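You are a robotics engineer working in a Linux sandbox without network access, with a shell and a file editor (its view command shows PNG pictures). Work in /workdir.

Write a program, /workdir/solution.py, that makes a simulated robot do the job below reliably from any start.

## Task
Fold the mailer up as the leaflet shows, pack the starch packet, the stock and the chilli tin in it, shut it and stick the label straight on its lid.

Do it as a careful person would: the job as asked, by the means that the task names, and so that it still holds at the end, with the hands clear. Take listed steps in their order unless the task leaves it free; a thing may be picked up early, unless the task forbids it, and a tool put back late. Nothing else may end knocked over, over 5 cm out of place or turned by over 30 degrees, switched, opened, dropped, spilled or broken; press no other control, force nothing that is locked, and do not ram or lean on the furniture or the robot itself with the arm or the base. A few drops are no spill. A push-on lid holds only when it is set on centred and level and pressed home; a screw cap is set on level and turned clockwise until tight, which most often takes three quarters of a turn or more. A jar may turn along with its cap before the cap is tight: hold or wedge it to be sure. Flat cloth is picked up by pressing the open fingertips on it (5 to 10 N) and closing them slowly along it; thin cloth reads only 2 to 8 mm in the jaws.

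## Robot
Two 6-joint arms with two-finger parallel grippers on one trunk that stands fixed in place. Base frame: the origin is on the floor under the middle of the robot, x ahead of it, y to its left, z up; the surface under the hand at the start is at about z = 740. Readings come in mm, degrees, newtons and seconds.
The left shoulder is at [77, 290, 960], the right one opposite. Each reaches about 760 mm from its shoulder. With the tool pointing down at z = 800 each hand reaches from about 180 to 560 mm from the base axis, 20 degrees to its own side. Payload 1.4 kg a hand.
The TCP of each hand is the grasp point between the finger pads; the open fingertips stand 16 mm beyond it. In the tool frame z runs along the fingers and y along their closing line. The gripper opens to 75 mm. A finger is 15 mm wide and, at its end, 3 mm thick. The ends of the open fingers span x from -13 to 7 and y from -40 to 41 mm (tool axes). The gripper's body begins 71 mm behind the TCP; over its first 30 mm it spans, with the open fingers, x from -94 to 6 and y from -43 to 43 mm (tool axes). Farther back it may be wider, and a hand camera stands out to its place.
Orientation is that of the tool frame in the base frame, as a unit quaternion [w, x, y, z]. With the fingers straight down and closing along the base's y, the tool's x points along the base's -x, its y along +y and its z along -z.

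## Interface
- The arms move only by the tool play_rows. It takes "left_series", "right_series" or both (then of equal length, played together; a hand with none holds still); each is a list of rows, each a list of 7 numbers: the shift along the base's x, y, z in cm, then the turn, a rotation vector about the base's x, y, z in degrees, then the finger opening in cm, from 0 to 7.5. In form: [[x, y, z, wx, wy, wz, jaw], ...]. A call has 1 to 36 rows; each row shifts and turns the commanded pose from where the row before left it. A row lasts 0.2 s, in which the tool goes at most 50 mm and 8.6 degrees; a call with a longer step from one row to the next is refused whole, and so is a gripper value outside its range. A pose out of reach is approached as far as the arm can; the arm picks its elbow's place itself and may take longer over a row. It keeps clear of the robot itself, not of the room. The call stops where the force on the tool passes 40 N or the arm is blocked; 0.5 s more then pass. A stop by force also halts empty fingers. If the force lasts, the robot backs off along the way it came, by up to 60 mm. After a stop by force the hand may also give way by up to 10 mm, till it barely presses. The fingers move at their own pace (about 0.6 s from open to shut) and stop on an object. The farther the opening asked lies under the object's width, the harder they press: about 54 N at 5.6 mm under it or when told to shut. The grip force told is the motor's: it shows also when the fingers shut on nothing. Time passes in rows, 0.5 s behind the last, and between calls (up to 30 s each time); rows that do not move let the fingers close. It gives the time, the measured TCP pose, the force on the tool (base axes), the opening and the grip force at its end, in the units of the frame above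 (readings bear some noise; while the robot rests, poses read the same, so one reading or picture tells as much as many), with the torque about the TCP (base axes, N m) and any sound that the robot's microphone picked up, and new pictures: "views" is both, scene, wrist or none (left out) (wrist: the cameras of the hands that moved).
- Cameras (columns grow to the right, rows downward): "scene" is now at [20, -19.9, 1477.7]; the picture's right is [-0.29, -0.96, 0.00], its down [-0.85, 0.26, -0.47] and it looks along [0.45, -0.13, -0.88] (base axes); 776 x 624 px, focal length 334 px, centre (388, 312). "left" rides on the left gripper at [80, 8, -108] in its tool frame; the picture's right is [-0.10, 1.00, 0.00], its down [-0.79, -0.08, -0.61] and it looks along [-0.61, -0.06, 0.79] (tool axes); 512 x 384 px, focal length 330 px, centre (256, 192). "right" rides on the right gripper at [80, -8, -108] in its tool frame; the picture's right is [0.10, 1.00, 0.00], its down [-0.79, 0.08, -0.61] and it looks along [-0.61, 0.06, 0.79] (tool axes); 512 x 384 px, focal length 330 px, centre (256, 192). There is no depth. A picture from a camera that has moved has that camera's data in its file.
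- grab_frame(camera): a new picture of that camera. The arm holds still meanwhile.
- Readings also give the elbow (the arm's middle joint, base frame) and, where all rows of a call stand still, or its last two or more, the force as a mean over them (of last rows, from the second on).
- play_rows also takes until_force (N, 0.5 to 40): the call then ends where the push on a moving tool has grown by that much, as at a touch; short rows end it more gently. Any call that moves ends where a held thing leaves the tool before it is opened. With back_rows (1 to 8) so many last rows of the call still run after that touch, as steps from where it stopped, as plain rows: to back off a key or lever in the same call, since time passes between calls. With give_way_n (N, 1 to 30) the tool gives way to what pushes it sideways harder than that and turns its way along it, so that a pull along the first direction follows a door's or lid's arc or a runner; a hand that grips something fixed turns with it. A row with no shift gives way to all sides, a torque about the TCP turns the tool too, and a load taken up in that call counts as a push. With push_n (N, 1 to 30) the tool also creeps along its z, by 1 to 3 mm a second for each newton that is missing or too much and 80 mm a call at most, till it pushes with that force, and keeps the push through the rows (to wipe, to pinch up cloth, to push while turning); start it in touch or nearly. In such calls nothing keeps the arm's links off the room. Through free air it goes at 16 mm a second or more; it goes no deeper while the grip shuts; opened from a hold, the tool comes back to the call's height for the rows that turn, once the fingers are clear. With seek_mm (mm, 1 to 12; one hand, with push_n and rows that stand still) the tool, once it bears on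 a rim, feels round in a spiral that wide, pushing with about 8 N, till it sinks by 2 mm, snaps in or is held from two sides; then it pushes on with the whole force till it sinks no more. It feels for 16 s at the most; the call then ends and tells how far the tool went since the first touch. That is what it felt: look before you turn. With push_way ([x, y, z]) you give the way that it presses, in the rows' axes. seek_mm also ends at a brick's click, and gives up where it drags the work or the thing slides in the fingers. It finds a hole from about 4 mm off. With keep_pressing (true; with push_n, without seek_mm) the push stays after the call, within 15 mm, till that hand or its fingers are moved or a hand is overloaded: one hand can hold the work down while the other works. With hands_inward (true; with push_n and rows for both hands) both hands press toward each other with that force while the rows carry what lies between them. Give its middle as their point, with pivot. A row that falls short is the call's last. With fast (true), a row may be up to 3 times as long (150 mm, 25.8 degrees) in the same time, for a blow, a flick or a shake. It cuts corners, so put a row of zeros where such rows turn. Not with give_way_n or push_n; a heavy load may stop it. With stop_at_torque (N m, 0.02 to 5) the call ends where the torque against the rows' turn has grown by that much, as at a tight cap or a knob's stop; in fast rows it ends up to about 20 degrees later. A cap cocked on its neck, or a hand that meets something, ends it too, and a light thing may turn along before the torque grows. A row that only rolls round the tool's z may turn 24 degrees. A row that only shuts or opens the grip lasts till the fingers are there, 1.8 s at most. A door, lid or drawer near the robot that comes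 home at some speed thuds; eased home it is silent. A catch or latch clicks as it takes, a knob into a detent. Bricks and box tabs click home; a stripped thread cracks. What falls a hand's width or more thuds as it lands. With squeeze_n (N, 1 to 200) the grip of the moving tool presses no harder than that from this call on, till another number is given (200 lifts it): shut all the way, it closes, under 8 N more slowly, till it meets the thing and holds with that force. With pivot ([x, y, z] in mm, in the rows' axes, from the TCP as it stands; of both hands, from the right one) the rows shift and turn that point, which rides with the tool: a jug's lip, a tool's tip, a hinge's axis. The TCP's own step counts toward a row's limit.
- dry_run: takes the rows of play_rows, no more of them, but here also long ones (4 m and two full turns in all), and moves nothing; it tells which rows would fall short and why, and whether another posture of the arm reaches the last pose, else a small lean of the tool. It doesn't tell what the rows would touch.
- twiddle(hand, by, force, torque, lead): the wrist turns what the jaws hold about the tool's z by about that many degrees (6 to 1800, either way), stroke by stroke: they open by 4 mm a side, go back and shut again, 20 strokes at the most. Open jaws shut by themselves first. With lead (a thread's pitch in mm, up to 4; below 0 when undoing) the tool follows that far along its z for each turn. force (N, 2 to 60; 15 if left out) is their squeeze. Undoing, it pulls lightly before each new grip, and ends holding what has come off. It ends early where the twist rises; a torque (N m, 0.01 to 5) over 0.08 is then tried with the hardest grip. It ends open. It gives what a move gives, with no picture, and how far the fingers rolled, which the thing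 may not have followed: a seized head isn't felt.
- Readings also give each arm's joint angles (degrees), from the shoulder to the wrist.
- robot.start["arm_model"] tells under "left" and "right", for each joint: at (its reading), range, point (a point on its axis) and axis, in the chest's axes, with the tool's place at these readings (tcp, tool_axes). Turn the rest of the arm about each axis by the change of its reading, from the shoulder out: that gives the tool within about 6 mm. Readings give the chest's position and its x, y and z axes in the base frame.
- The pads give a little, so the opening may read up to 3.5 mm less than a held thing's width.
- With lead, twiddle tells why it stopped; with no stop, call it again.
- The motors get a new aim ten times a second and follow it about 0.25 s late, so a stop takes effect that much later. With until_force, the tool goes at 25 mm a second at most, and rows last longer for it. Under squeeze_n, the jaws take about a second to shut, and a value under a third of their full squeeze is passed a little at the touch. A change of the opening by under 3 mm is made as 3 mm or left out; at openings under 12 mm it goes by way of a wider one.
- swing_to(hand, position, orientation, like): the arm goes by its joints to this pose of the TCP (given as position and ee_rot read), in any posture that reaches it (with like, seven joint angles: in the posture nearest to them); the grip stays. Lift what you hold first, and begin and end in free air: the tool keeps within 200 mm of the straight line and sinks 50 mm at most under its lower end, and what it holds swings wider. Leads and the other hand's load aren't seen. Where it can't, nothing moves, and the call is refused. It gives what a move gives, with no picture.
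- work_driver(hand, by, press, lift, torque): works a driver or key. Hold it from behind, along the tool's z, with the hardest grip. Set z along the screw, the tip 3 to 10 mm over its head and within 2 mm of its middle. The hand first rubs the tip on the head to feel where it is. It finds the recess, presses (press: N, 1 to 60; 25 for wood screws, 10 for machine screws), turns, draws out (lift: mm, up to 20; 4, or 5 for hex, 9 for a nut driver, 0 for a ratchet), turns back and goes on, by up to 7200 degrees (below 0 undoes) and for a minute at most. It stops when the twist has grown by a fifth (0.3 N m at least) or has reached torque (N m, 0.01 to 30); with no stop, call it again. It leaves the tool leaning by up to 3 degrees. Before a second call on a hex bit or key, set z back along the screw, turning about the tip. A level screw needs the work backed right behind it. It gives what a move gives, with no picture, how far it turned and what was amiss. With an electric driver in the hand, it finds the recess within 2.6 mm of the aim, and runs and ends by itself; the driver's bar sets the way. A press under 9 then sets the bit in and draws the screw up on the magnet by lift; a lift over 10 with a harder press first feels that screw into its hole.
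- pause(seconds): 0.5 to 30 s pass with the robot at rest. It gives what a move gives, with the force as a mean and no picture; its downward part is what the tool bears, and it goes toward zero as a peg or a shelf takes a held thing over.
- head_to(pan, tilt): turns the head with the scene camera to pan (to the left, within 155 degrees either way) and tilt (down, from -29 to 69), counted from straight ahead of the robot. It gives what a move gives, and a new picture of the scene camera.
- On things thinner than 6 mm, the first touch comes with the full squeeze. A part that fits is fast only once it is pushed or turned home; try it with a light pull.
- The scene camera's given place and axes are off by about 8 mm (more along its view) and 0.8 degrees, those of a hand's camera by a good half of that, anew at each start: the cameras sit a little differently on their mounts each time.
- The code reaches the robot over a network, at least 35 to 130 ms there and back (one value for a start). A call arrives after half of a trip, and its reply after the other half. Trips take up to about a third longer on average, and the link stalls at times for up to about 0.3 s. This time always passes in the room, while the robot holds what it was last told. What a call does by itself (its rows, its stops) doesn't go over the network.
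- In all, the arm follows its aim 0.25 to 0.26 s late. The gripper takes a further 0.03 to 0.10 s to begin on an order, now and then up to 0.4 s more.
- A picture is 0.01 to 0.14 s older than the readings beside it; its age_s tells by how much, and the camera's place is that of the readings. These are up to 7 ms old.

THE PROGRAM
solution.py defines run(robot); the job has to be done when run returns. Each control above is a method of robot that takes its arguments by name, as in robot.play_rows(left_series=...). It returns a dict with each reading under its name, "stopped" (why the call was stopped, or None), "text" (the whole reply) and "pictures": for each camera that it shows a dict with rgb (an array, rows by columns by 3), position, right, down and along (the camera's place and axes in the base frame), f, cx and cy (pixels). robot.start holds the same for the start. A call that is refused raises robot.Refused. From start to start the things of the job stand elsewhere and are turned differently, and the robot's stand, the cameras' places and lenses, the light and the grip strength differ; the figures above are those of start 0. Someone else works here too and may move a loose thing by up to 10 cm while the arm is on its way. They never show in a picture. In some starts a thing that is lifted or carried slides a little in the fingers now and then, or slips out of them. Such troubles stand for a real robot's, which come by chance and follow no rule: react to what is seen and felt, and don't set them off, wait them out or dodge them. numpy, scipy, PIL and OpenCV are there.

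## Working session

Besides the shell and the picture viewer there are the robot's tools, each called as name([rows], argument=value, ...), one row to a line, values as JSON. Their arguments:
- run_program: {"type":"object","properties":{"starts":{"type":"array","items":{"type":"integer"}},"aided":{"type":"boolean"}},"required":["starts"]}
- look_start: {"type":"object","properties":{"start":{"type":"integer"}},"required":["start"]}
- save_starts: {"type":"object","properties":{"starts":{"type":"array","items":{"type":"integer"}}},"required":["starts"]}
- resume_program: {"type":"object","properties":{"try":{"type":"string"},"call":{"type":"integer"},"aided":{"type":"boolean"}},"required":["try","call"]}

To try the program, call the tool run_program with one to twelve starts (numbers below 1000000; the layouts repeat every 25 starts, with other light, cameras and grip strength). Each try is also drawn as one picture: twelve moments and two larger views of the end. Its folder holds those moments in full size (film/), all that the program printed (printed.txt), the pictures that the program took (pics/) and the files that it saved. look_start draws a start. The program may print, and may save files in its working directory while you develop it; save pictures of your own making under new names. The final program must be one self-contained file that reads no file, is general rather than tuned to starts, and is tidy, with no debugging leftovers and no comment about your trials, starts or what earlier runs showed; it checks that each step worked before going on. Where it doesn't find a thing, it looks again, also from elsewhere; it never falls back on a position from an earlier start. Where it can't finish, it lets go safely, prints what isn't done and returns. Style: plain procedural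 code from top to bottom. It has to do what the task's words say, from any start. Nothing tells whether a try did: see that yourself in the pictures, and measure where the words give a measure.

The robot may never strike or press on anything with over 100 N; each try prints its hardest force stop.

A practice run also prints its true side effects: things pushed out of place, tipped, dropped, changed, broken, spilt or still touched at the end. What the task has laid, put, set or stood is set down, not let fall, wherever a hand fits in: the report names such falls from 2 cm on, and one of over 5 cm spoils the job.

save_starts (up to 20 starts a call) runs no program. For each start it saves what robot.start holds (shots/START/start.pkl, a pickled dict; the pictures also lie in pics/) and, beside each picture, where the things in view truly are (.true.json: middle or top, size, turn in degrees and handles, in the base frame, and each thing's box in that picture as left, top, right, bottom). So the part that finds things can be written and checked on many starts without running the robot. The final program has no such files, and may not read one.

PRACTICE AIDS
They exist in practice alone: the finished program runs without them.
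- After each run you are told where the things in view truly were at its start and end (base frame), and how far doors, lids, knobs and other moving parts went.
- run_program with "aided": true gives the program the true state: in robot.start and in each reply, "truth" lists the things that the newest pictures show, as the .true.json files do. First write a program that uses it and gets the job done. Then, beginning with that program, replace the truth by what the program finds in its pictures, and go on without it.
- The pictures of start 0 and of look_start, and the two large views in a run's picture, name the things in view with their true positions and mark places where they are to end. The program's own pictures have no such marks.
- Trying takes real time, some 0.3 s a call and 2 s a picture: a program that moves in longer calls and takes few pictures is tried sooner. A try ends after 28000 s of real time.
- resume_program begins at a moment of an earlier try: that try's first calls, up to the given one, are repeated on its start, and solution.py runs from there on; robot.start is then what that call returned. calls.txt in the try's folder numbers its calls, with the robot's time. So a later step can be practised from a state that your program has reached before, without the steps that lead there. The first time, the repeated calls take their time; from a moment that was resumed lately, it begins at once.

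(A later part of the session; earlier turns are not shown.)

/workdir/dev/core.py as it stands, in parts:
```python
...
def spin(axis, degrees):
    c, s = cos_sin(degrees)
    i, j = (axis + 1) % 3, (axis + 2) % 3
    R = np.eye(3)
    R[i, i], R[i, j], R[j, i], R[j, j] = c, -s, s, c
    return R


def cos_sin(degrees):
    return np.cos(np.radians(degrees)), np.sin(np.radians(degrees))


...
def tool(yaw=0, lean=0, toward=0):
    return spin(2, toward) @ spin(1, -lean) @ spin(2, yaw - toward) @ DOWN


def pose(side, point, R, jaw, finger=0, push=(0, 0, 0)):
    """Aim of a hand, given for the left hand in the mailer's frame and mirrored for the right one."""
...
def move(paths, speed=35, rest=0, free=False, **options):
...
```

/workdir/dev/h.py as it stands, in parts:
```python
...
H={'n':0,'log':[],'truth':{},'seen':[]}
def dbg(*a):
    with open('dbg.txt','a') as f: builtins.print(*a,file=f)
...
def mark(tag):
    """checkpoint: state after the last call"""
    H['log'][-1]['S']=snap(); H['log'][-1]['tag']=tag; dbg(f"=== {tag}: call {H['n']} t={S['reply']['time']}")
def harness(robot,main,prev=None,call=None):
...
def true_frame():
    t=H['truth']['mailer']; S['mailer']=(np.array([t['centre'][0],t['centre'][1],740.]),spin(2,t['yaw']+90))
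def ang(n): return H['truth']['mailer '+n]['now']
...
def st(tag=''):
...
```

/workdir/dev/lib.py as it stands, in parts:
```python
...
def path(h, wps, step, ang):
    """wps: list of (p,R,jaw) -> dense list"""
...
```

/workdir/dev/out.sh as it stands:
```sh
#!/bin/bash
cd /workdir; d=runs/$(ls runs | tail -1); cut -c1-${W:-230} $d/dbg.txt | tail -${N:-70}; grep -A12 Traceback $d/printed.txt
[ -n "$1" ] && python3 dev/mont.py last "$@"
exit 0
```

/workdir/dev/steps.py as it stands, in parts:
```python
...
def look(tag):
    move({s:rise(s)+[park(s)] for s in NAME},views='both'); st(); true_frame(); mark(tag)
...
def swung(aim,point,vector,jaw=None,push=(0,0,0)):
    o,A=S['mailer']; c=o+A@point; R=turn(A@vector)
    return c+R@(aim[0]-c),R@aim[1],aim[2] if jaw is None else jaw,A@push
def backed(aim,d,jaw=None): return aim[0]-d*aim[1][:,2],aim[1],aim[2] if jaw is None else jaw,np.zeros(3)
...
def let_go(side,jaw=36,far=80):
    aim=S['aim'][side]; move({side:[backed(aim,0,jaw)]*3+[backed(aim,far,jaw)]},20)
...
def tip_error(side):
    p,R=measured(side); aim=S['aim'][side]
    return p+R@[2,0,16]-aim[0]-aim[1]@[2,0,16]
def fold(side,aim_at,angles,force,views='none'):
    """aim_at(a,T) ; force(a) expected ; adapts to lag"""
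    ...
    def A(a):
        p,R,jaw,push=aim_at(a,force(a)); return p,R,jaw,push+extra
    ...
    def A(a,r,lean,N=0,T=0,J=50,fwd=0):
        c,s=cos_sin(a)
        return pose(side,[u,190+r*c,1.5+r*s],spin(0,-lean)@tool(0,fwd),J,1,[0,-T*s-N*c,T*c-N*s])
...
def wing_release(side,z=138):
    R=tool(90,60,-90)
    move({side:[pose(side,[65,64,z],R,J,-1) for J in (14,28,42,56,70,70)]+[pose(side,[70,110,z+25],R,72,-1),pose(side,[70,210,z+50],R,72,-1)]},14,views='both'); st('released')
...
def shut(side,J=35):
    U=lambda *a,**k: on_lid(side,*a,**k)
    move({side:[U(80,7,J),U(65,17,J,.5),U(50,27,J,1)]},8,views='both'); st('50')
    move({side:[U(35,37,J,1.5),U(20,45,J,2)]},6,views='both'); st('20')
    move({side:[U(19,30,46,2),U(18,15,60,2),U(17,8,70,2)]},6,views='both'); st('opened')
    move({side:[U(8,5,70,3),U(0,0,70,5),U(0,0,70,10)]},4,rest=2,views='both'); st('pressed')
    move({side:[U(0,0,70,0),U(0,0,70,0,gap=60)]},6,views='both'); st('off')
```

resume_program(try="044_start2", call=179, aided=true)

```text
start 2: the program ran to its end; ended at 518 s after 11 calls; force stops 0; side effects: none; picture: runs/045_start2/film.png
truly, at the start (base frame, mm): mailer middle [405.0, -50.0, 741.0], turned -97.0 degrees; starch packet middle [488.0, 336.0, 754.0], turned -97.0 degrees; mailer inside top [409.0, -51.0, 743.0], turned -97.0 degrees; stock middle [575.0, 320.0, 754.0], turned -97.0 degrees; chilli tin middle [398.0, 352.0, 754.0], turned -100.0 degrees; label middle [483.0, -454.0, 815.0], turned -75.0 degrees; mailer front wall middle [308.0, -38.0, 741.0], turned to 0.0 degrees (shut 90.0, open 0.0); mailer right front ear middle [292.0, -174.0, 741.0], turned to -0.0 degrees (shut 90.0, open 0.0); mailer left inner wall middle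 [434.0, 177.0, 741.0], turned to 0.0 degrees (shut 90.0, open 0.0); mailer left front ear middle [327.0, 99.0, 741.0], turned to -0.0 degrees (shut 90.0, open 0.0); mailer left wall top middle [429.0, 138.0, 741.0], turned to 0.0 degrees (shut 90.0, open 0.0); mailer left outer wall middle [424.0, 99.0, 741.0], turned to 0.0 degrees (shut 90.0, open 0.0); mailer right outer wall middle [386.0, -199.0, 741.0], turned to 0.0 degrees (shut 90.0, open 0.0); white goods tray middle [485.0, 337.0, 747.0], turned -100.0 degrees; mailer right wall top middle [381.0, -239.0, 741.0], turned to 0.0 degrees (shut 90.0, open 0.0); mailer back wall middle [502.0, -63.0, 741.0], turned to -0.0 degrees (shut 90.0, open 0.0)
truly, at the end (base frame, mm): mailer middle [309.0, -6.0, 741.0], turned -123.0 degrees; starch packet middle [334.0, 37.0, 753.0], turned 147.0 degrees; mailer inside top [313.0, -8.0, 743.0], turned -123.0 degrees; stock middle [292.0, -37.0, 753.0], turned 147.0 degrees; chilli tin middle [397.0, 353.0, 754.0], turned -100.0 degrees; label middle [483.0, -454.0, 815.0], turned -75.0 degrees; mailer right lid wing middle [251.0, -89.0, 829.0], turned to 91.0 degrees (shut 90.0, open 0.0); mailer left lid wing middle [358.0, 77.0, 829.0], turned to 103.0 degrees (shut 90.0, open 0.0); mailer right wall top middle [249.0, -98.0, 814.0], turned to 90.6 degrees (shut 90.0, open 0.0); mailer left wall top middle [369.0, 87.0, 815.0], turned to 88.6 degrees (shut 90.0, open 0.0); mailer left front ear middle [341.0, 105.0, 777.0], turned to 89.5 degrees (shut 90.0, open 0.0); mailer right outer wall middle [248.0, -101.0, 778.0], turned to 89.6 degrees (shut 90.0, open 0.0); mailer left outer wall middle [371.0, 90.0, 778.0], turned to 89.6 degrees (shut 90.0, open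 0.0); mailer tuck flap middle [257.0, 28.0, 906.0], turned to 2.0 degrees (shut 90.0, open 0.0); mailer lid middle [320.0, -12.0, 851.0], turned to 51.8 degrees (shut 90.0, open 0.0); mailer back wall middle [360.0, -39.0, 778.0], turned to 91.0 degrees (shut 90.0, open 0.0)
truly, parts that move: mailer front wall turns from 90 (shut) to 0 (open) degrees: 0 at the start, 0 to 89.5 on the way, 89.5 at the end; mailer right front ear turns from 90 (shut) to 0 (open) degrees: -0 at the start, -0 to 90 on the way, 89.5 at the end; mailer left inner wall turns from 90 (shut) to 0 (open) degrees: 0 at the start, 0 to 90.8 on the way, 90.8 at the end; mailer left front ear turns from 90 (shut) to 0 (open) degrees: -0 at the start, -0 to 89.5 on the way, 89.5 at the end; mailer left wall top turns from 90 (shut) to 0 (open) degrees: 0 at the start, 0 to 88.8 on the way, 88.6 at the end; mailer left outer wall turns from 90 (shut) to 0 (open) degrees: 0 at the start, 0 to 89.6 on the way, 89.6 at the end; mailer right outer wall turns from 90 (shut) to 0 (open) degrees: 0 at the start, 0 to 90.3 on the way, 89.6 at the end; mailer right wall top turns from 90 (shut) to 0 (open) degrees: 0 at the start, 0 to 92.8 on the way, 90.6 at the end
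```

```bash
cd /workdir; dev/out.sh _ -c 6 -s 0.55
```

```text
#180 beside L[ 58 69 139]e[-2 2 1]F[-2 0 2]w6 R[ 115 -150 241]e[-3 0 5]F[-8 1 -3]w60 M[368 -11 741]-88,0 LLW=172 RLW=91
#181 behind L[ 58 69 139]e[-2 2 1]F[-3 1 0]w6 R[116 -40 236]e[-1 0 0]F[ 0 -2 0]w60 M[368 -11 741]-88,0 LLW=172 RLW=91
#182 90 L[ 56 69 138]e[-4 2 0]F[-4 1 2]w6 R[ 75 -39 212]e[27 1 14]F[4 0 8]w59 M[367 -10 741]-90,0 LLW=172 L=4 RLW=91 TF=28
#183 corner L[ 56 68 138]e[-4 1 0]F[-3 1 1]w6 R[ 75 -37 187]e[30 3 18]F[6 0 5]w34 M[368 -10 741]-90,0 LLW=172 L=3 RLW=91 TF=31
=== corner: call 183 t=493.2
#184 released L[ 34 210 187]e[ 0 0 -1]F[-3 -1 0]w71 R[ 55 -39 176]e[10 1 7]F[2 0 1]w34 M[358 -11 741]-100,0 LLW=104 L=5 RLW=91 TF=14
=== left off: call 184 t=497.4
#185 50 L[ -2 214 187]e[ 0 0 -1]F[-2 -2 0]w71 R[ -4 -34 144]e[6 6 9]F[2 0 3]w34 M[318 -8 742]-119,0 LLW=103 L=32 RLW=91 TF=13
#186 20 L[ -2 214 187]e[ 0 0 -1]F[-2 -2 0]w71 R[-26 -32 107]e[ 7 8 13]F[0 0 6]w34 M[318 -8 741]-119,0 LLW=103 L=70 RLW=91 TF=12
#187 opened L[ -2 214 187]e[ 0 0 -1]F[-2 -2 0]w71 R[-43 -31 107]e[13 9 10]F[-2 -2 4]w70 M[306 -6 741]-122,0 LLW=103 L=73 RLW=91 TF=10
#188 pressed L[ -1 214 187]e[ 0 0 -1]F[-2 -2 1]w71 R[-62 -34 79]e[-1 6 3]F[ 0 0 12]w70 M[310 -6 741]-123,0 LLW=103 L=88 RLW=91 TF=-5
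#189 off L[ -1 214 187]e[ 0 0 -1]F[-1 -1 1]w71 R[-60 -39 134]e[2 1 0]F[-1 1 -1]w70 M[309 -6 741]-123,0 LLW=103 L=58 RLW=91 TF=2
#190  L[-41 211 190]e[-1 1 0]F[3 0 1]w49 R[ -37 -210 188]e[ 3 0 -2]F[-2 0 -1]w50 M[309 -6 741]-123,0 LLW=103 L=52 RLW=91 TF=2
=== shut: call 190 t=517.5
/workdir/runs/045_start2 23
```

View /workdir/pics/m.png

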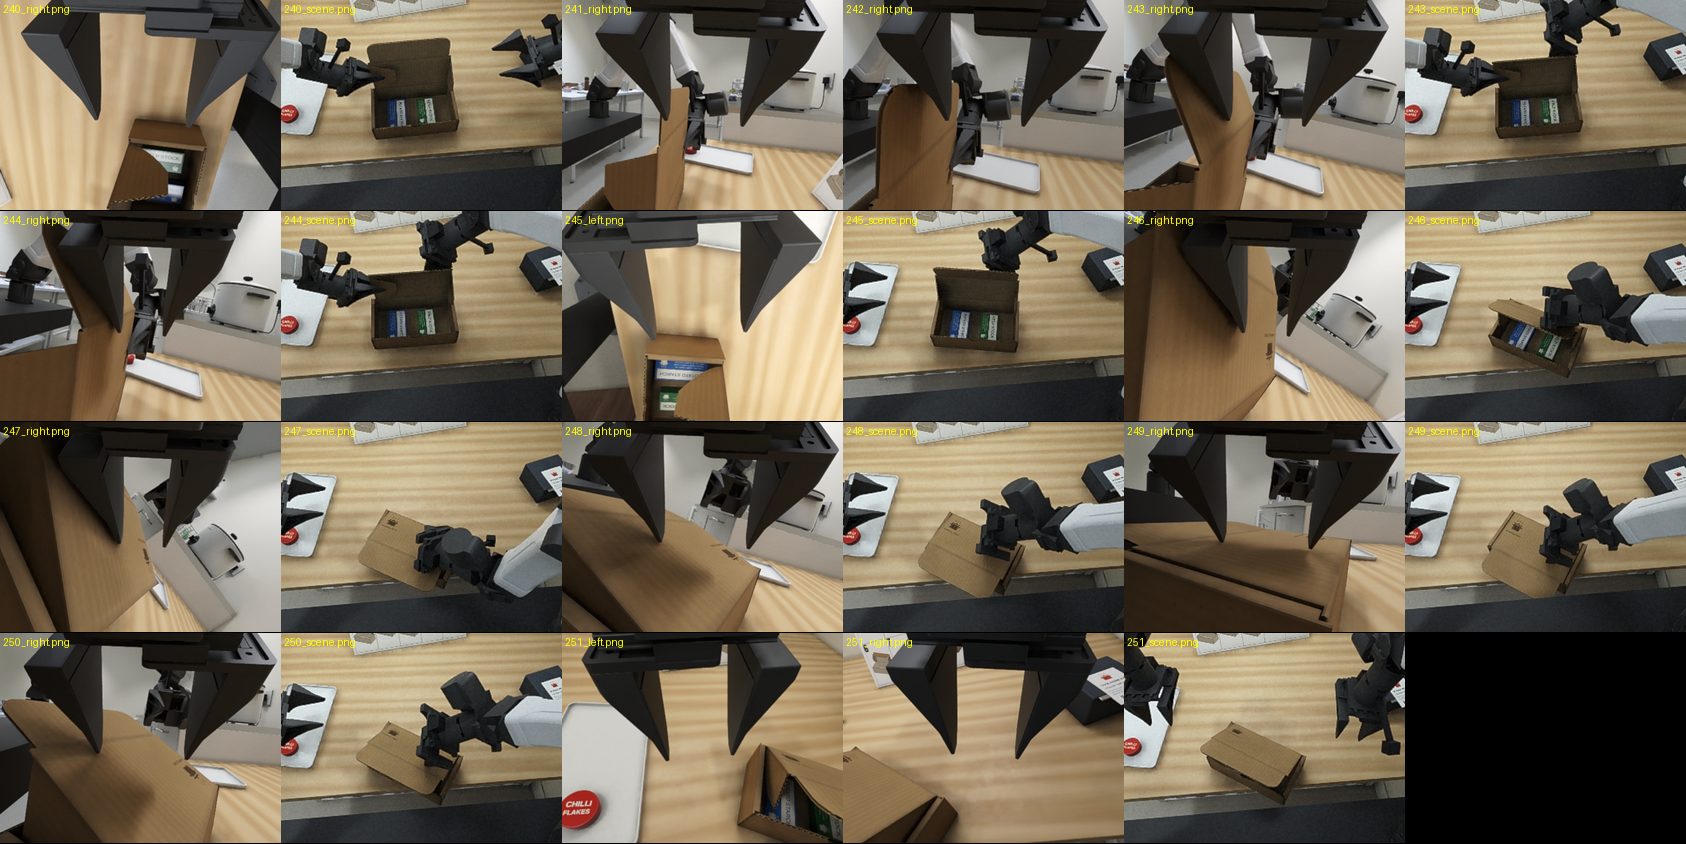

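```bash
cd /workdir; cat >> dev/steps.py <<'EOF'
def tuck_fork(side,top=130):
    R=tool(-90,45,-90)
    def W(w,T=0,gap=3,r=47,v=40):
        c,s=cos_sin(w); J=np.interp(w,[90,110,130,150,180],[62,54,40,28,6])
        return pose(side,[61.5-r*s+gap*c,v,194.5+r*c+gap*s],R,J,-1,[-T*c,0,-T*s])
    move({side:[pose(side,[40,260,220],tool(20,45,-90),60),pose(side,[60,220,235],tool(-45,45,-90),60),W(0,0,26,47,150)]},free=True); st('beside')
    move({side:[W(0,0,26)]},14); move({side:[W(0,0,8),W(5,2)]},6,views='wrist'); st('behind')
    fold(side,W,[5,20,40,65,90,110,top],lambda a:np.interp(a,[5,20,60,100,130],[2,4,5.5,6.5,5]),'wrist')
    move({side:[W(top,0)]},5,rest=2,views='both'); st('corner')
EOF
cat > solution.py <<'EOF'
import sys; sys.path.insert(0,'/workdir/dev')
from steps import *
def run(robot): harness(robot,main,'044',179)
def main():
    H['brief']=1; true_frame(); tuck_fork(RIGHT); mark('corner')
    if ang('tuck flap')<100: return
    wing_release(LEFT); true_frame(); mark('left off')
    shut(RIGHT,40); look('shut')
EOF
```

```text
(no output)
```

resume_program(try="044_start2", call=179, aided=true)

```text
start 2: the program ran to its end; ended at 498 s after 10 calls; force stops 0; side effects: kit box lid is still touched; kit box left dust is still touched; kit box flap is still touched; picture: runs/046_start2/film.png
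truly, at the start (base frame, mm): mailer middle [405.0, -50.0, 741.0], turned -97.0 degrees; starch packet middle [488.0, 336.0, 754.0], turned -97.0 degrees; mailer inside top [409.0, -51.0, 743.0], turned -97.0 degrees; stock middle [575.0, 320.0, 754.0], turned -97.0 degrees; chilli tin middle [398.0, 352.0, 754.0], turned -100.0 degrees; label middle [483.0, -454.0, 815.0], turned -75.0 degrees; mailer front wall middle [308.0, -38.0, 741.0], turned to 0.0 degrees (shut 90.0, open 0.0); mailer right front ear middle [292.0, -174.0, 741.0], turned to -0.0 degrees (shut 90.0, open 0.0); mailer left inner wall middle [434.0, 177.0, 741.0], turned to 0.0 degrees (shut 90.0, open 0.0); mailer left front ear middle [327.0, 99.0, 741.0], turned to -0.0 degrees (shut 90.0, open 0.0); mailer left wall top middle [429.0, 138.0, 741.0], turned to 0.0 degrees (shut 90.0, open 0.0); mailer left outer wall middle [424.0, 99.0, 741.0], turned to 0.0 degrees (shut 90.0, open 0.0); mailer right outer wall middle [386.0, -199.0, 741.0], turned to 0.0 degrees (shut 90.0, open 0.0); white goods tray middle [485.0, 337.0, 747.0], turned -100.0 degrees; mailer right wall top middle [381.0, -239.0, 741.0], turned to 0.0 degrees (shut 90.0, open 0.0); mailer back wall middle [502.0, -63.0, 741.0], turned to -0.0 degrees (shut 90.0, open 0.0)
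truly, at the end (base frame, mm): mailer middle [367.0, -10.0, 742.0], turned -92.0 degrees; starch packet middle [364.0, 37.0, 753.0], turned 179.0 degrees; mailer inside top [371.0, -10.0, 743.0], turned -92.0 degrees; stock middle [366.0, -48.0, 753.0], turned 179.0 degrees; chilli tin middle [397.0, 353.0, 754.0], turned -100.0 degrees; label middle [483.0, -454.0, 815.0], turned -75.0 degrees; mailer left lid wing middle [416.0, 63.0, 873.0], turned to 172.0 degrees (shut 90.0, open 0.0); mailer lid middle [417.0, -12.0, 874.0], turned to 8.5 degrees (shut 90.0, open 0.0); mailer tuck flap middle [389.0, -11.0, 960.0], turned to 23.6 degrees (shut 90.0, open 0.0); mailer left wall top middle [371.0, 100.0, 815.0], turned to 88.6 degrees (shut 90.0, open 0.0); mailer right lid wing middle [386.0, -113.0, 869.0], turned to 91.3 degrees (shut 90.0, open 0.0); mailer left inner wall middle [371.0, 96.0, 779.0], turned to 90.9 degrees (shut 90.0, open 0.0); mailer left outer wall middle [371.0, 103.0, 778.0], turned to 89.6 degrees (shut 90.0, open 0.0); mailer back wall middle [428.0, -13.0, 778.0], turned to 91.1 degrees (shut 90.0, open 0.0); mailer right wall top middle [363.0, -120.0, 814.0], turned to 90.6 degrees (shut 90.0, open 0.0); mailer front wall middle [305.0, -8.0, 778.0], turned to 89.4 degrees (shut 90.0, open 0.0)
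truly, parts that move: mailer front wall turns from 90 (shut) to 0 (open) degrees: 0 at the start, 0 to 89.4 on the way, 89.4 at the end; mailer right front ear turns from 90 (shut) to 0 (open) degrees: -0 at the start, -0 to -0 on the way, -0 at the end; mailer left inner wall turns from 90 (shut) to 0 (open) degrees: 0 at the start, 0 to 90.9 on the way, 90.9 at the end; mailer left front ear turns from 90 (shut) to 0 (open) degrees: -0 at the start, -0 to 89.5 on the way, 89.5 at the end; mailer left wall top turns from 90 (shut) to 0 (open) degrees: 0 at the start, 0 to 88.7 on the way, 88.6 at the end; mailer left outer wall turns from 90 (shut) to 0 (open) degrees: 0 at the start, 0 to 89.6 on the way, 89.6 at the end; mailer right outer wall turns from 90 (shut) to 0 (open) degrees: 0 at the start, 0 to 0 on the way, 0 at the end; mailer right wall top turns from 90 (shut) to 0 (open) degrees: 0 at the start, 0 to 90.6 on the way, 90.6 at the end
```

```bash
cd /workdir; dev/out.sh _ -c 6 -s 0.55
```

```text
#180 beside L[ 58 69 139]e[-2 2 1]F[-2 0 2]w6 R[ 116 -149 248]e[-2 1 6]F[-4 0 -2]w63 M[368 -11 741]-88,0 LLW=172 RLW=91
#182 behind L[ 57 69 139]e[-2 2 1]F[-3 1 0]w6 R[ 94 -40 239]e[ 3 0 -2]F[8 0 3]w63 M[367 -11 741]-88,0 LLW=172 RLW=91 TF=7
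#183 a=20 extra=[0.5 0.3 0.8] L[ 56 68 139]e[-4 1 1]F[-2 0 1]w6 R[ 76 -42 236]e[-3 -2 -4]F[ 1 -1 0]w62 M[366 -11 741]-90,0 LLW=172 L=2 RLW=91 TF=14
#184 a=40 extra=[-0.9  0.5  0.2] L[ 56 68 138]e[-4 1 0]F[-4 2 0]w6 R[ 72 -41 235]e[ 7 -1 3]F[ 6 -1 6]w62 M[366 -11 741]-90,0 LLW=172 L=3 RLW=91 TF=18
#185 a=65 extra=[-4.   0.2 -1.4] L[ 55 68 138]e[-5 1 0]F[-4 2 1]w6 R[ 67 -39 225]e[16 1 8]F[8 0 8]w62 M[366 -11 741]-90,0 LLW=172 L=4 RLW=91 TF=23
#186 a=90 extra=[-6.  -0.5 -3.8] L[ 53 68 138]e[-7 1 0]F[-5 3 1]w7 R[ 68 -37 210]e[23 3 12]F[ 8 -1 12]w62 M[366 -11 741]-90,0 LLW=172 L=6 RLW=91 TF=26
#187 a=110 extra=[-6.  -1.2 -6. ] L[ 52 68 137]e[-8 1 -1]F[-5 3 1]w7 R[ 66 -38 196]e[23 2 15]F[ 5 -1 14]w53 M[367 -10 741]-91,0 LLW=172 L=7 RLW=91 TF=24
#188 a=130 extra=[-6.  -1.1 -6. ] L[ 52 67 137]e[-8 0 -1]F[-4 3 0]w7 R[ 63 -41 172]e[20 -1 5]F[ 6 0 16]w39 M[367 -10 741]-92,0 LLW=172 L=9 RLW=91 TF=25
#189 corner L[ 52 67 137]e[-8 0 -1]F[-2 2 0]w7 R[ 68 -39 176]e[25 1 9]F[ 3 -1 4]w39 M[367 -10 742]-92,0 LLW=172 L=8 RLW=91 TF=24
=== corner: call 189 t=498.4
/workdir/runs/046_start2 11
```

View /workdir/pics/m.png

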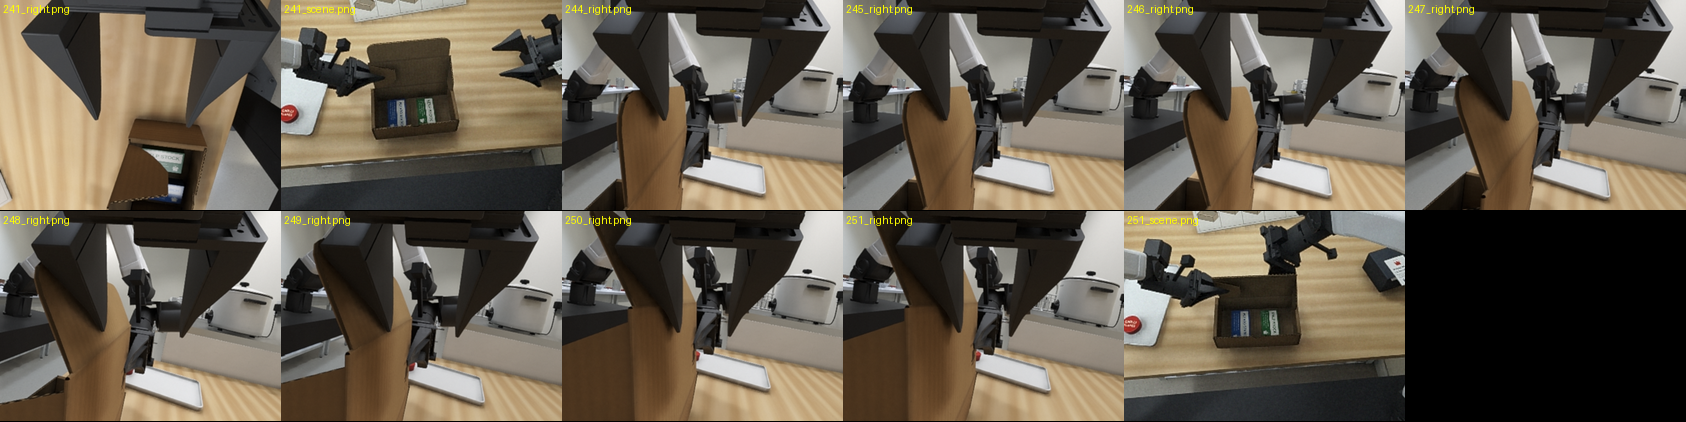

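```bash
cd /workdir; cat > solution.py <<'EOF'
import sys; sys.path.insert(0,'/workdir/dev')
from steps import *
def run(robot): harness(robot,main,'046',181)
def main():
    H['brief']=1; side=RIGHT; R=tool(-90,45,-90)
    def W(w,T=0,gap=3,r=55,v=40):
        t=H['truth']['mailer tuck flap']; o,A=S['mailer']; h=A.T@(np.array(t['pivot'])-o)
        w=w+ang('lid'); c,s=cos_sin(w); J=np.interp(w,[90,110,130,150,180],[70,60,46,32,6])
        return pose(side,[h[0]-r*s+gap*c,v,h[2]+r*c+gap*s],R,J,-1,[-T*c,0,-T*s])
    move({side:[W(0,0,20)]},14,views='both'); st(); dbg(H['truth']['mailer tuck flap'])
    T=2
    for i in range(16):
        a=ang('tuck flap')
        move({side:[W(a+5,T),W(a+12,T)]},5,views='wrist'); st(f'T={T}')
        if ang('tuck flap')<a+8: T+=1.5
        if ang('tuck flap')>130 or T>14: break
EOF
```

```text
(no output)
```

resume_program(try="046_start2", call=181, aided=true)

```text
start 2: the program ran to its end; ended at 507 s after 13 calls; force stops 0; side effects: kit box lid is still touched; kit box left dust is still touched; picture: runs/047_start2/film.png
truly, at the start (base frame, mm): mailer middle [405.0, -50.0, 741.0], turned -97.0 degrees; starch packet middle [488.0, 336.0, 754.0], turned -97.0 degrees; mailer inside top [409.0, -51.0, 743.0], turned -97.0 degrees; stock middle [575.0, 320.0, 754.0], turned -97.0 degrees; chilli tin middle [398.0, 352.0, 754.0], turned -100.0 degrees; label middle [483.0, -454.0, 815.0], turned -75.0 degrees; mailer front wall middle [308.0, -38.0, 741.0], turned to 0.0 degrees (shut 90.0, open 0.0); mailer right front ear middle [292.0, -174.0, 741.0], turned to -0.0 degrees (shut 90.0, open 0.0); mailer left inner wall middle [434.0, 177.0, 741.0], turned to 0.0 degrees (shut 90.0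, open 0.0); mailer left front ear middle [327.0, 99.0, 741.0], turned to -0.0 degrees (shut 90.0, open 0.0); mailer left wall top middle [429.0, 138.0, 741.0], turned to 0.0 degrees (shut 90.0, open 0.0); mailer left outer wall middle [424.0, 99.0, 741.0], turned to 0.0 degrees (shut 90.0, open 0.0); mailer right outer wall middle [386.0, -199.0, 741.0], turned to 0.0 degrees (shut 90.0, open 0.0); white goods tray middle [485.0, 337.0, 747.0], turned -100.0 degrees; mailer right wall top middle [381.0, -239.0, 741.0], turned to 0.0 degrees (shut 90.0, open 0.0); mailer back wall middle [502.0, -63.0, 741.0], turned to -0.0 degrees (shut 90.0, open 0.0)
truly, at the end (base frame, mm): mailer middle [360.0, -14.0, 741.0], turned -90.0 degrees; starch packet middle [357.0, 34.0, 753.0], turned 179.0 degrees; mailer inside top [364.0, -14.0, 743.0], turned -90.0 degrees; stock middle [360.0, -50.0, 753.0], turned 180.0 degrees; chilli tin middle [397.0, 353.0, 754.0], turned -100.0 degrees; label middle [483.0, -454.0, 815.0], turned -75.0 degrees; mailer left lid wing middle [416.0, 61.0, 874.0], turned to 172.0 degrees (shut 90.0, open 0.0); mailer tuck flap middle [393.0, -14.0, 956.0], turned to 48.2 degrees (shut 90.0, open 0.0); mailer right lid wing middle [391.0, -115.0, 874.0], turned to 91.4 degrees (shut 90.0, open 0.0); mailer lid middle [419.0, -14.0, 874.0], turned to 0.6 degrees (shut 90.0, open 0.0); mailer left wall top middle [361.0, 97.0, 815.0], turned to 88.6 degrees (shut 90.0, open 0.0); mailer left inner wall middle [361.0, 93.0, 779.0], turned to 90.8 degrees (shut 90.0, open 0.0); mailer left outer wall middle [361.0, 100.0, 778.0], turned to 89.6 degrees (shut 90.0, open 0.0); mailer right wall top middle [359.0, -124.0, 814.0], turned to 90.6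 degrees (shut 90.0, open 0.0); mailer back wall middle [421.0, -14.0, 778.0], turned to 90.5 degrees (shut 90.0, open 0.0); mailer right inner wall middle [359.0, -120.0, 778.0], turned to 88.8 degrees (shut 90.0, open 0.0)
truly, parts that move: mailer front wall turns from 90 (shut) to 0 (open) degrees: 0 at the start, 0 to 89.4 on the way, 89.4 at the end; mailer right front ear turns from 90 (shut) to 0 (open) degrees: -0 at the start, -0 to -0 on the way, -0 at the end; mailer left inner wall turns from 90 (shut) to 0 (open) degrees: 0 at the start, 0 to 90.8 on the way, 90.8 at the end; mailer left front ear turns from 90 (shut) to 0 (open) degrees: -0 at the start, -0 to 89.5 on the way, 89.5 at the end; mailer left wall top turns from 90 (shut) to 0 (open) degrees: 0 at the start, 0 to 88.7 on the way, 88.6 at the end; mailer left outer wall turns from 90 (shut) to 0 (open) degrees: 0 at the start, 0 to 89.6 on the way, 89.6 at the end; mailer right outer wall turns from 90 (shut) to 0 (open) degrees: 0 at the start, 0 to 0 on the way, 0 at the end; mailer right wall top turns from 90 (shut) to 0 (open) degrees: 0 at the start, 0 to 90.6 on the way, 90.6 at the end
```

```bash
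cd /workdir; dev/out.sh _ -c 6 -s 0.55
```

```text
#182  L[ 58 69 139]e[-2 2 1]F[-1 1 0]w6 R[118 -41 241]e[ 1 -1 -8]F[-4 0 -3]w70 M[368 -11 741]-88,0 LLW=172 RLW=91
{'name': 'mailer tuck flap', 'centre': [430.0, -9.0, 967.0], 'handles': [[430.0, -9.0, 992.0]], 'moves': 'turns', 'axis': [0.04, -1.0, 0.0], 'pivot': [429.0, -9.0, 934.0], 'now': -0.3, 'shut_open': [90.0, 0.0]}
#183 T=2 L[ 57 69 139]e[-3 2 1]F[-2 1 1]w6 R[ 92 -41 245]e[ 3 -1 -3]F[6 0 1]w70 M[367 -11 741]-89,0 LLW=172 L=1 RLW=91 TF=8
#184 T=2 L[ 56 69 139]e[-4 2 1]F[-4 1 0]w6 R[ 85 -41 245]e[ 8 -1 -1]F[ 9 -1 3]w70 M[366 -11 741]-89,0 LLW=172 L=2 RLW=91 TF=11
#185 T=3.5 L[ 55 67 138]e[-5 1 0]F[-4 0 1]w6 R[ 76 -42 244]e[ 4 -2 -2]F[6 0 3]w70 M[365 -12 741]-90,0 LLW=172 L=3 RLW=91 TF=13
#186 T=5.0 L[ 54 67 138]e[-6 0 0]F[-4 1 1]w6 R[ 71 -43 243]e[ 6 -3 -1]F[ 7 -1 4]w69 M[365 -11 741]-90,0 LLW=172 L=3 RLW=91 TF=14
#187 T=6.5 L[ 53 67 138]e[-6 0 0]F[-4 2 1]w6 R[ 65 -43 241]e[ 3 -3 -3]F[11 -1 6]w69 M[364 -11 741]-91,0 LLW=172 L=4 RLW=91 TF=18
#188 T=8.0 L[ 52 66 138]e[-8 -1 0]F[-5 2 0]w6 R[ 46 -43 230]e[-10 -3 -11]F[8 0 4]w69 M[363 -12 741]-91,0 LLW=172 L=4 RLW=91 TF=38
#189 T=8.0 L[ 52 66 138]e[-8 -1 0]F[-3 2 0]w6 R[ 23 -43 208]e[-14 -3 -20]F[7 1 4]w70 M[363 -12 742]-91,0 LLW=172 L=4 RLW=91 TF=74
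#190 T=8.0 L[ 55 66 138]e[-5 -1 0]F[-3 -1 0]w6 R[ 20 -52 170]e[ -6 -12 -27]F[2 1 2]w70 M[364 -13 742]-89,0 LLW=172 RLW=91 TF=48
#191 T=9.5 L[ 54 66 139]e[-6 -1 1]F[-3 -1 0]w6 R[ 18 -53 182]e[-25 -13 -41]F[6 1 2]w70 M[363 -13 742]-90,0 LLW=172 RLW=91 TF=48
#192 T=11.0 L[ 54 66 138]e[-6 -1 0]F[-2 0 0]w6 R[ 16 -54 182]e[-27 -14 -42]F[4 1 2]w70 M[362 -13 741]-90,0 LLW=172 RLW=91 TF=48
#193 T=12.5 L[ 53 66 139]e[-7 -1 1]F[-3 1 1]w6 R[ 14 -55 179]e[-29 -15 -44]F[1 0 0]w70 M[361 -13 741]-90,0 LLW=172 RLW=91 TF=48
#194 T=14.0 L[ 52 65 139]e[-8 -2 1]F[-3 -1 1]w6 R[ 12 -56 176]e[-30 -16 -47]F[6 1 2]w70 M[360 -14 741]-90,0 LLW=172 RLW=91 TF=48
/workdir/runs/047_start2 14
```

View /workdir/pics/m.png

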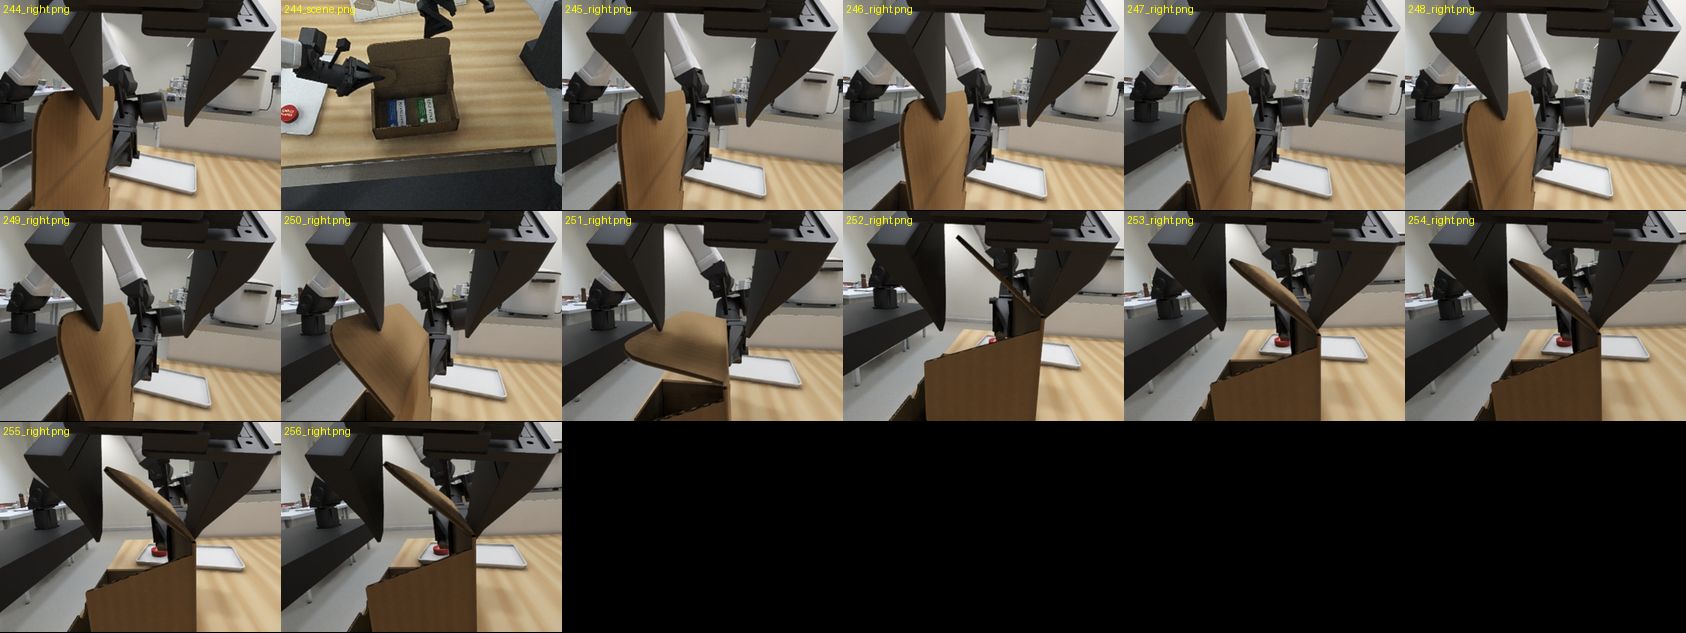

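```bash
cd /workdir
cat >> dev/steps.py <<'EOF'
def tip_of(aim): return aim[0]+aim[1]@[2,0,16]
def push_round(side,aim_at,start,end,force,step=20,most=12,views='none'):
    grid=np.arange(start-20,end+30,2.0); aims=[aim_at(a) for a in grid]
    finger=lambda p,R,jaw:tip_of((p,R))-R[:,1]*0
    angle=start
    for _ in range(24):
        goal=min(angle+step,end); path=[]
        for a in np.linspace(angle,goal,3)[1:]:
            way=aim_at(a-4)[3]
            path.append((*aim_at(a)[:3],force*way))
        if not move({side:path},7,views=views): return False
        lag=-tip_error(side)@way; r=aim_at.r
        angle=goal-np.degrees(lag/r)
        force=np.clip(force+0.17*lag,0,most); st(f'goal {goal:.0f} at {angle:.0f} T={force:.1f}')
        if angle>end-4: return True
    return False
def tuck_fork(side,top=130):
    R=tool(-90,45,-90)
    def W(w,T=1,gap=3,r=None,v=40):
        r=r or np.interp(w,[30,90],[52,45]); c,s=cos_sin(w); J=np.interp(w,[90,110,130,150,180],[66,56,42,28,6])
        return pose(side,[58-r*s+gap*c,v,194.5+r*c+gap*s],R,J,-1,[-T*c,0,-T*s])
    W.r=48
    if S['aim'][side][0][2]<960:
        move({side:[pose(side,[40,260,220],tool(20,45,-90),60),pose(side,[60,220,235],tool(-45,45,-90),60),W(0,0,28,52,150)]},free=True); st('beside')
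    move({side:[W(0,0,28)]},14)
    push_round(side,W,0,top,4,views='wrist')
    move({side:[W(top,0)]},5,rest=2,views='both'); st('corner')
EOF
cat > solution.py <<'EOF'
import sys; sys.path.insert(0,'/workdir/dev')
from steps import *
def run(robot): harness(robot,main,'046',181)
def main():
    H['brief']=1; tuck_fork(RIGHT); mark('corner')
    if ang('tuck flap')<100: return
    wing_release(LEFT); true_frame(); mark('left off')
    shut(RIGHT,42); look('shut')
EOF
```

```text
(no output)
```

resume_program(try="046_start2", call=181, aided=true)

```text
start 2: the program ran to its end; ended at 505 s after 12 calls; force stops 0; side effects: kit box lid is still touched; kit box left dust is still touched; kit box flap is still touched; picture: runs/048_start2/film.png
truly, at the start (base frame, mm): mailer middle [405.0, -50.0, 741.0], turned -97.0 degrees; starch packet middle [488.0, 336.0, 754.0], turned -97.0 degrees; mailer inside top [409.0, -51.0, 743.0], turned -97.0 degrees; stock middle [575.0, 320.0, 754.0], turned -97.0 degrees; chilli tin middle [398.0, 352.0, 754.0], turned -100.0 degrees; label middle [483.0, -454.0, 815.0], turned -75.0 degrees; mailer front wall middle [308.0, -38.0, 741.0], turned to 0.0 degrees (shut 90.0, open 0.0); mailer right front ear middle [292.0, -174.0, 741.0], turned to -0.0 degrees (shut 90.0, open 0.0); mailer left inner wall middle [434.0, 177.0, 741.0], turned to 0.0 degrees (shut 90.0, open 0.0); mailer left front ear middle [327.0, 99.0, 741.0], turned to -0.0 degrees (shut 90.0, open 0.0); mailer left wall top middle [429.0, 138.0, 741.0], turned to 0.0 degrees (shut 90.0, open 0.0); mailer left outer wall middle [424.0, 99.0, 741.0], turned to 0.0 degrees (shut 90.0, open 0.0); mailer right outer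 wall middle [386.0, -199.0, 741.0], turned to 0.0 degrees (shut 90.0, open 0.0); white goods tray middle [485.0, 337.0, 747.0], turned -100.0 degrees; mailer right wall top middle [381.0, -239.0, 741.0], turned to 0.0 degrees (shut 90.0, open 0.0); mailer back wall middle [502.0, -63.0, 741.0], turned to -0.0 degrees (shut 90.0, open 0.0)
truly, at the end (base frame, mm): mailer middle [359.0, -11.0, 742.0], turned -93.0 degrees; starch packet middle [356.0, 36.0, 753.0], turned 178.0 degrees; mailer inside top [363.0, -11.0, 743.0], turned -93.0 degrees; stock middle [358.0, -48.0, 753.0], turned 178.0 degrees; chilli tin middle [397.0, 353.0, 754.0], turned -100.0 degrees; label middle [483.0, -454.0, 815.0], turned -75.0 degrees; mailer left lid wing middle [414.0, 61.0, 874.0], turned to 172.0 degrees (shut 90.0, open 0.0); mailer lid middle [414.0, -14.0, 874.0], turned to 3.5 degrees (shut 90.0, open 0.0); mailer tuck flap middle [396.0, -13.0, 964.0], turned to 18.8 degrees (shut 90.0, open 0.0); mailer left wall top middle [364.0, 99.0, 815.0], turned to 88.6 degrees (shut 90.0, open 0.0); mailer right lid wing middle [382.0, -114.0, 872.0], turned to 91.3 degrees (shut 90.0, open 0.0); mailer left inner wall middle [364.0, 95.0, 779.0], turned to 90.8 degrees (shut 90.0, open 0.0); mailer left outer wall middle [364.0, 102.0, 778.0], turned to 89.6 degrees (shut 90.0, open 0.0); mailer back wall middle [419.0, -14.0, 778.0], turned to 91.0 degrees (shut 90.0, open 0.0); mailer right wall top middle [353.0, -121.0, 814.0], turned to 90.6 degrees (shut 90.0, open 0.0); mailer right back ear middle [386.0, -123.0, 776.0], turned to 89.6 degrees (shut 90.0, open 0.0)
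truly, parts that move: mailer front wall turns from 90 (shut) to 0 (open) degrees: 0 at the start, 0 to 89.4 on the way, 89.4 at the end; mailer right front ear turns from 90 (shut) to 0 (open) degrees: -0 at the start, -0 to -0 on the way, -0 at the end; mailer left inner wall turns from 90 (shut) to 0 (open) degrees: 0 at the start, 0 to 90.8 on the way, 90.8 at the end; mailer left front ear turns from 90 (shut) to 0 (open) degrees: -0 at the start, -0 to 89.5 on the way, 89.5 at the end; mailer left wall top turns from 90 (shut) to 0 (open) degrees: 0 at the start, 0 to 88.7 on the way, 88.6 at the end; mailer left outer wall turns from 90 (shut) to 0 (open) degrees: 0 at the start, 0 to 89.6 on the way, 89.6 at the end; mailer right outer wall turns from 90 (shut) to 0 (open) degrees: 0 at the start, 0 to 0 on the way, 0 at the end; mailer right wall top turns from 90 (shut) to 0 (open) degrees: 0 at the start, 0 to 90.6 on the way, 90.6 at the end
```

```bash
cd /workdir; dev/out.sh _ -c 6 -s 0.55
```

```text
#183 goal 20 at 23 T=3.5 L[ 55 67 138]e[-5 0 0]F[-5 1 1]w6 R[ 75 -42 239]e[-1 -2 -5]F[7 0 2]w66 M[364 -12 741]-90,0 LLW=172 L=3 RLW=91 TF=13
#184 goal 43 at 29 T=5.5 L[ 54 67 138]e[-5 0 0]F[-5 2 2]w6 R[ 70 -42 238]e[11 -2 5]F[ 6 -2 5]w65 M[364 -11 741]-90,0 LLW=172 L=3 RLW=91 TF=18
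#185 goal 49 at 37 T=7.3 L[ 54 67 138]e[-6 0 0]F[-4 2 1]w6 R[ 66 -41 232]e[11 -1 3]F[ 9 -1 7]w65 M[364 -11 741]-90,0 LLW=172 L=4 RLW=91 TF=20
#186 goal 57 at 45 T=9.1 L[ 53 67 138]e[-7 0 0]F[-6 0 1]w6 R[ 66 -40 226]e[14 0 3]F[9 1 8]w65 M[364 -11 741]-91,0 LLW=172 L=4 RLW=91 TF=21
#187 goal 65 at 52 T=10.8 L[ 53 67 138]e[-7 0 0]F[-5 1 2]w6 R[ 64 -40 221]e[15 0 3]F[7 0 8]w65 M[364 -11 741]-91,0 LLW=172 L=5 RLW=91 TF=23
#188 goal 72 at 61 T=12.0 L[ 52 67 138]e[-8 0 0]F[-5 1 0]w6 R[ 66 -40 214]e[19 0 2]F[ 6 -1 10]w65 M[364 -11 741]-91,0 LLW=172 L=5 RLW=91 TF=23
#189 goal 81 at 73 T=12.0 L[ 51 67 138]e[-8 0 0]F[-5 1 1]w7 R[ 69 -41 207]e[23 -1 2]F[ 5 0 10]w65 M[364 -11 741]-91,0 LLW=172 L=5 RLW=91 TF=24
#190 goal 93 at 89 T=12.0 L[ 51 67 138]e[-9 0 0]F[-4 3 0]w7 R[ 73 -42 198]e[28 -2 2]F[ 6 -1 13]w65 M[365 -11 741]-91,0 LLW=172 L=6 RLW=91 TF=25
#191 goal 109 at 121 T=10.3 L[ 52 67 138]e[-8 0 0]F[-3 0 -1]w7 R[ 76 -46 181]e[33 -6 -2]F[ 2 0 11]w55 M[365 -11 742]-91,0 LLW=172 L=6 RLW=91 TF=31
#192 goal 130 at 165 T=5.3 L[ 53 67 138]e[-7 0 0]F[-3 0 0]w6 R[ 93 -48 168]e[50 -8 0]F[4 1 6]w41 M[364 -12 742]-91,0 LLW=172 L=4 RLW=91 TF=19
#193 corner L[ 50 66 138]e[-10 -1 0]F[-4 2 0]w7 R[ 81 -47 167]e[38 -7 -1]F[ 6 -1 2]w41 M[359 -11 742]-93,0 LLW=172 L=4 RLW=91 TF=19
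=== corner: call 193 t=504.7
/workdir/runs/048_start2 12
```

View /workdir/pics/m.png

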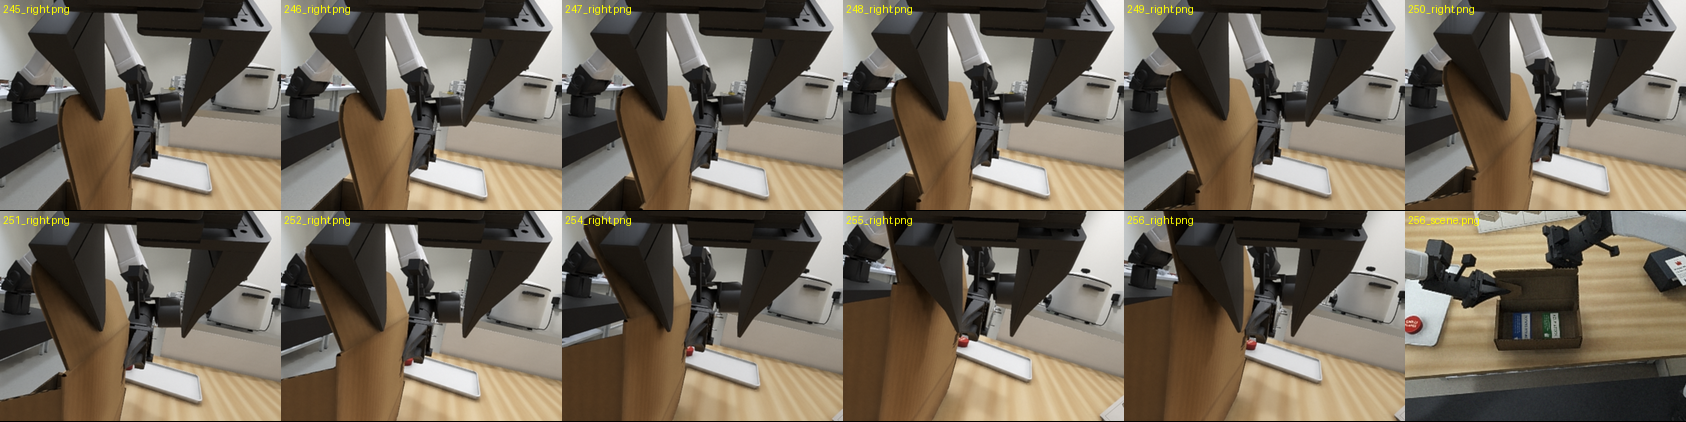

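```bash
cd /workdir
cat >> dev/steps.py <<'EOF'
def tuck_break(side):
    def G(w,J=0,r=28,v=55):
        c,s=cos_sin(w); return pose(side,[61.5-r*s,v,194.5+r*c],spin(1,-w)@tool(-90,45,-90),J)
    move({side:[pose(side,[40,260,220],tool(20,45,-90),50),pose(side,[50,220,260],tool(-45,45,-90),50),backed(G(0,50),100)]},free=True); st('beside')
    move({side:[G(0,50)]+[G(0)]*4},14,squeeze_n=200,views='wrist'); st('pinched')
    move({side:[G(w) for w in range(15,91,15)]},8,views='both'); st('rolled')
    move({side:[G(w) for w in (75,60,48)]},12); let_go(side,44,80); st('let go')
def lean_lid(side,by):
    aim=S['aim'][side]
    move({side:[swung(aim,[61.5,0,74.5],[0,-a,0],None,[0,0,-6]) for a in np.linspace(0,by,5)]},7,views='both'); st('leaned')
def tuck_fork(side,d=45,top=130):
    hu,hz=61.5-120*cos_sin(d)[0],74.5+120*cos_sin(d)[1]
    def W(w,T=1,gap=3,r=44,v=40):
        c,s=cos_sin(w+90-d); J=np.interp(w,[60,90,110,130],[70,70,60,44])
        return pose(side,[hu-r*s+gap*c,v,hz+r*c+gap*s],spin(1,-np.interp(w,[50,130],[10,30]))@tool(-90,30,-90),J,-1,[-T*c,0,-T*s])
    move({side:[W(45,0,70,44,90),W(45,0,40)]},free=True,views='wrist'); st('above')
    for a,b in ((45,70),(70,95),(95,115),(115,top)):
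        move({side:[W(w,np.interp(w,[45,90],[0,5])) for w in np.linspace(a,b,4)]},7,views='wrist'); st(str(b))
    move({side:[W(top,0)]},5,rest=2,views='both'); st('corner')
EOF
cat > solution.py <<'EOF'
import sys; sys.path.insert(0,'/workdir/dev')
from steps import *
def run(robot): harness(robot,main,'044',179)
def main():
    H['brief']=1; true_frame(); tuck_break(RIGHT); mark('broken')
    lean_lid(LEFT,45); true_frame(); mark('leaned')
    tuck_fork(RIGHT); mark('corner')
EOF
```

```text
(no output)
```

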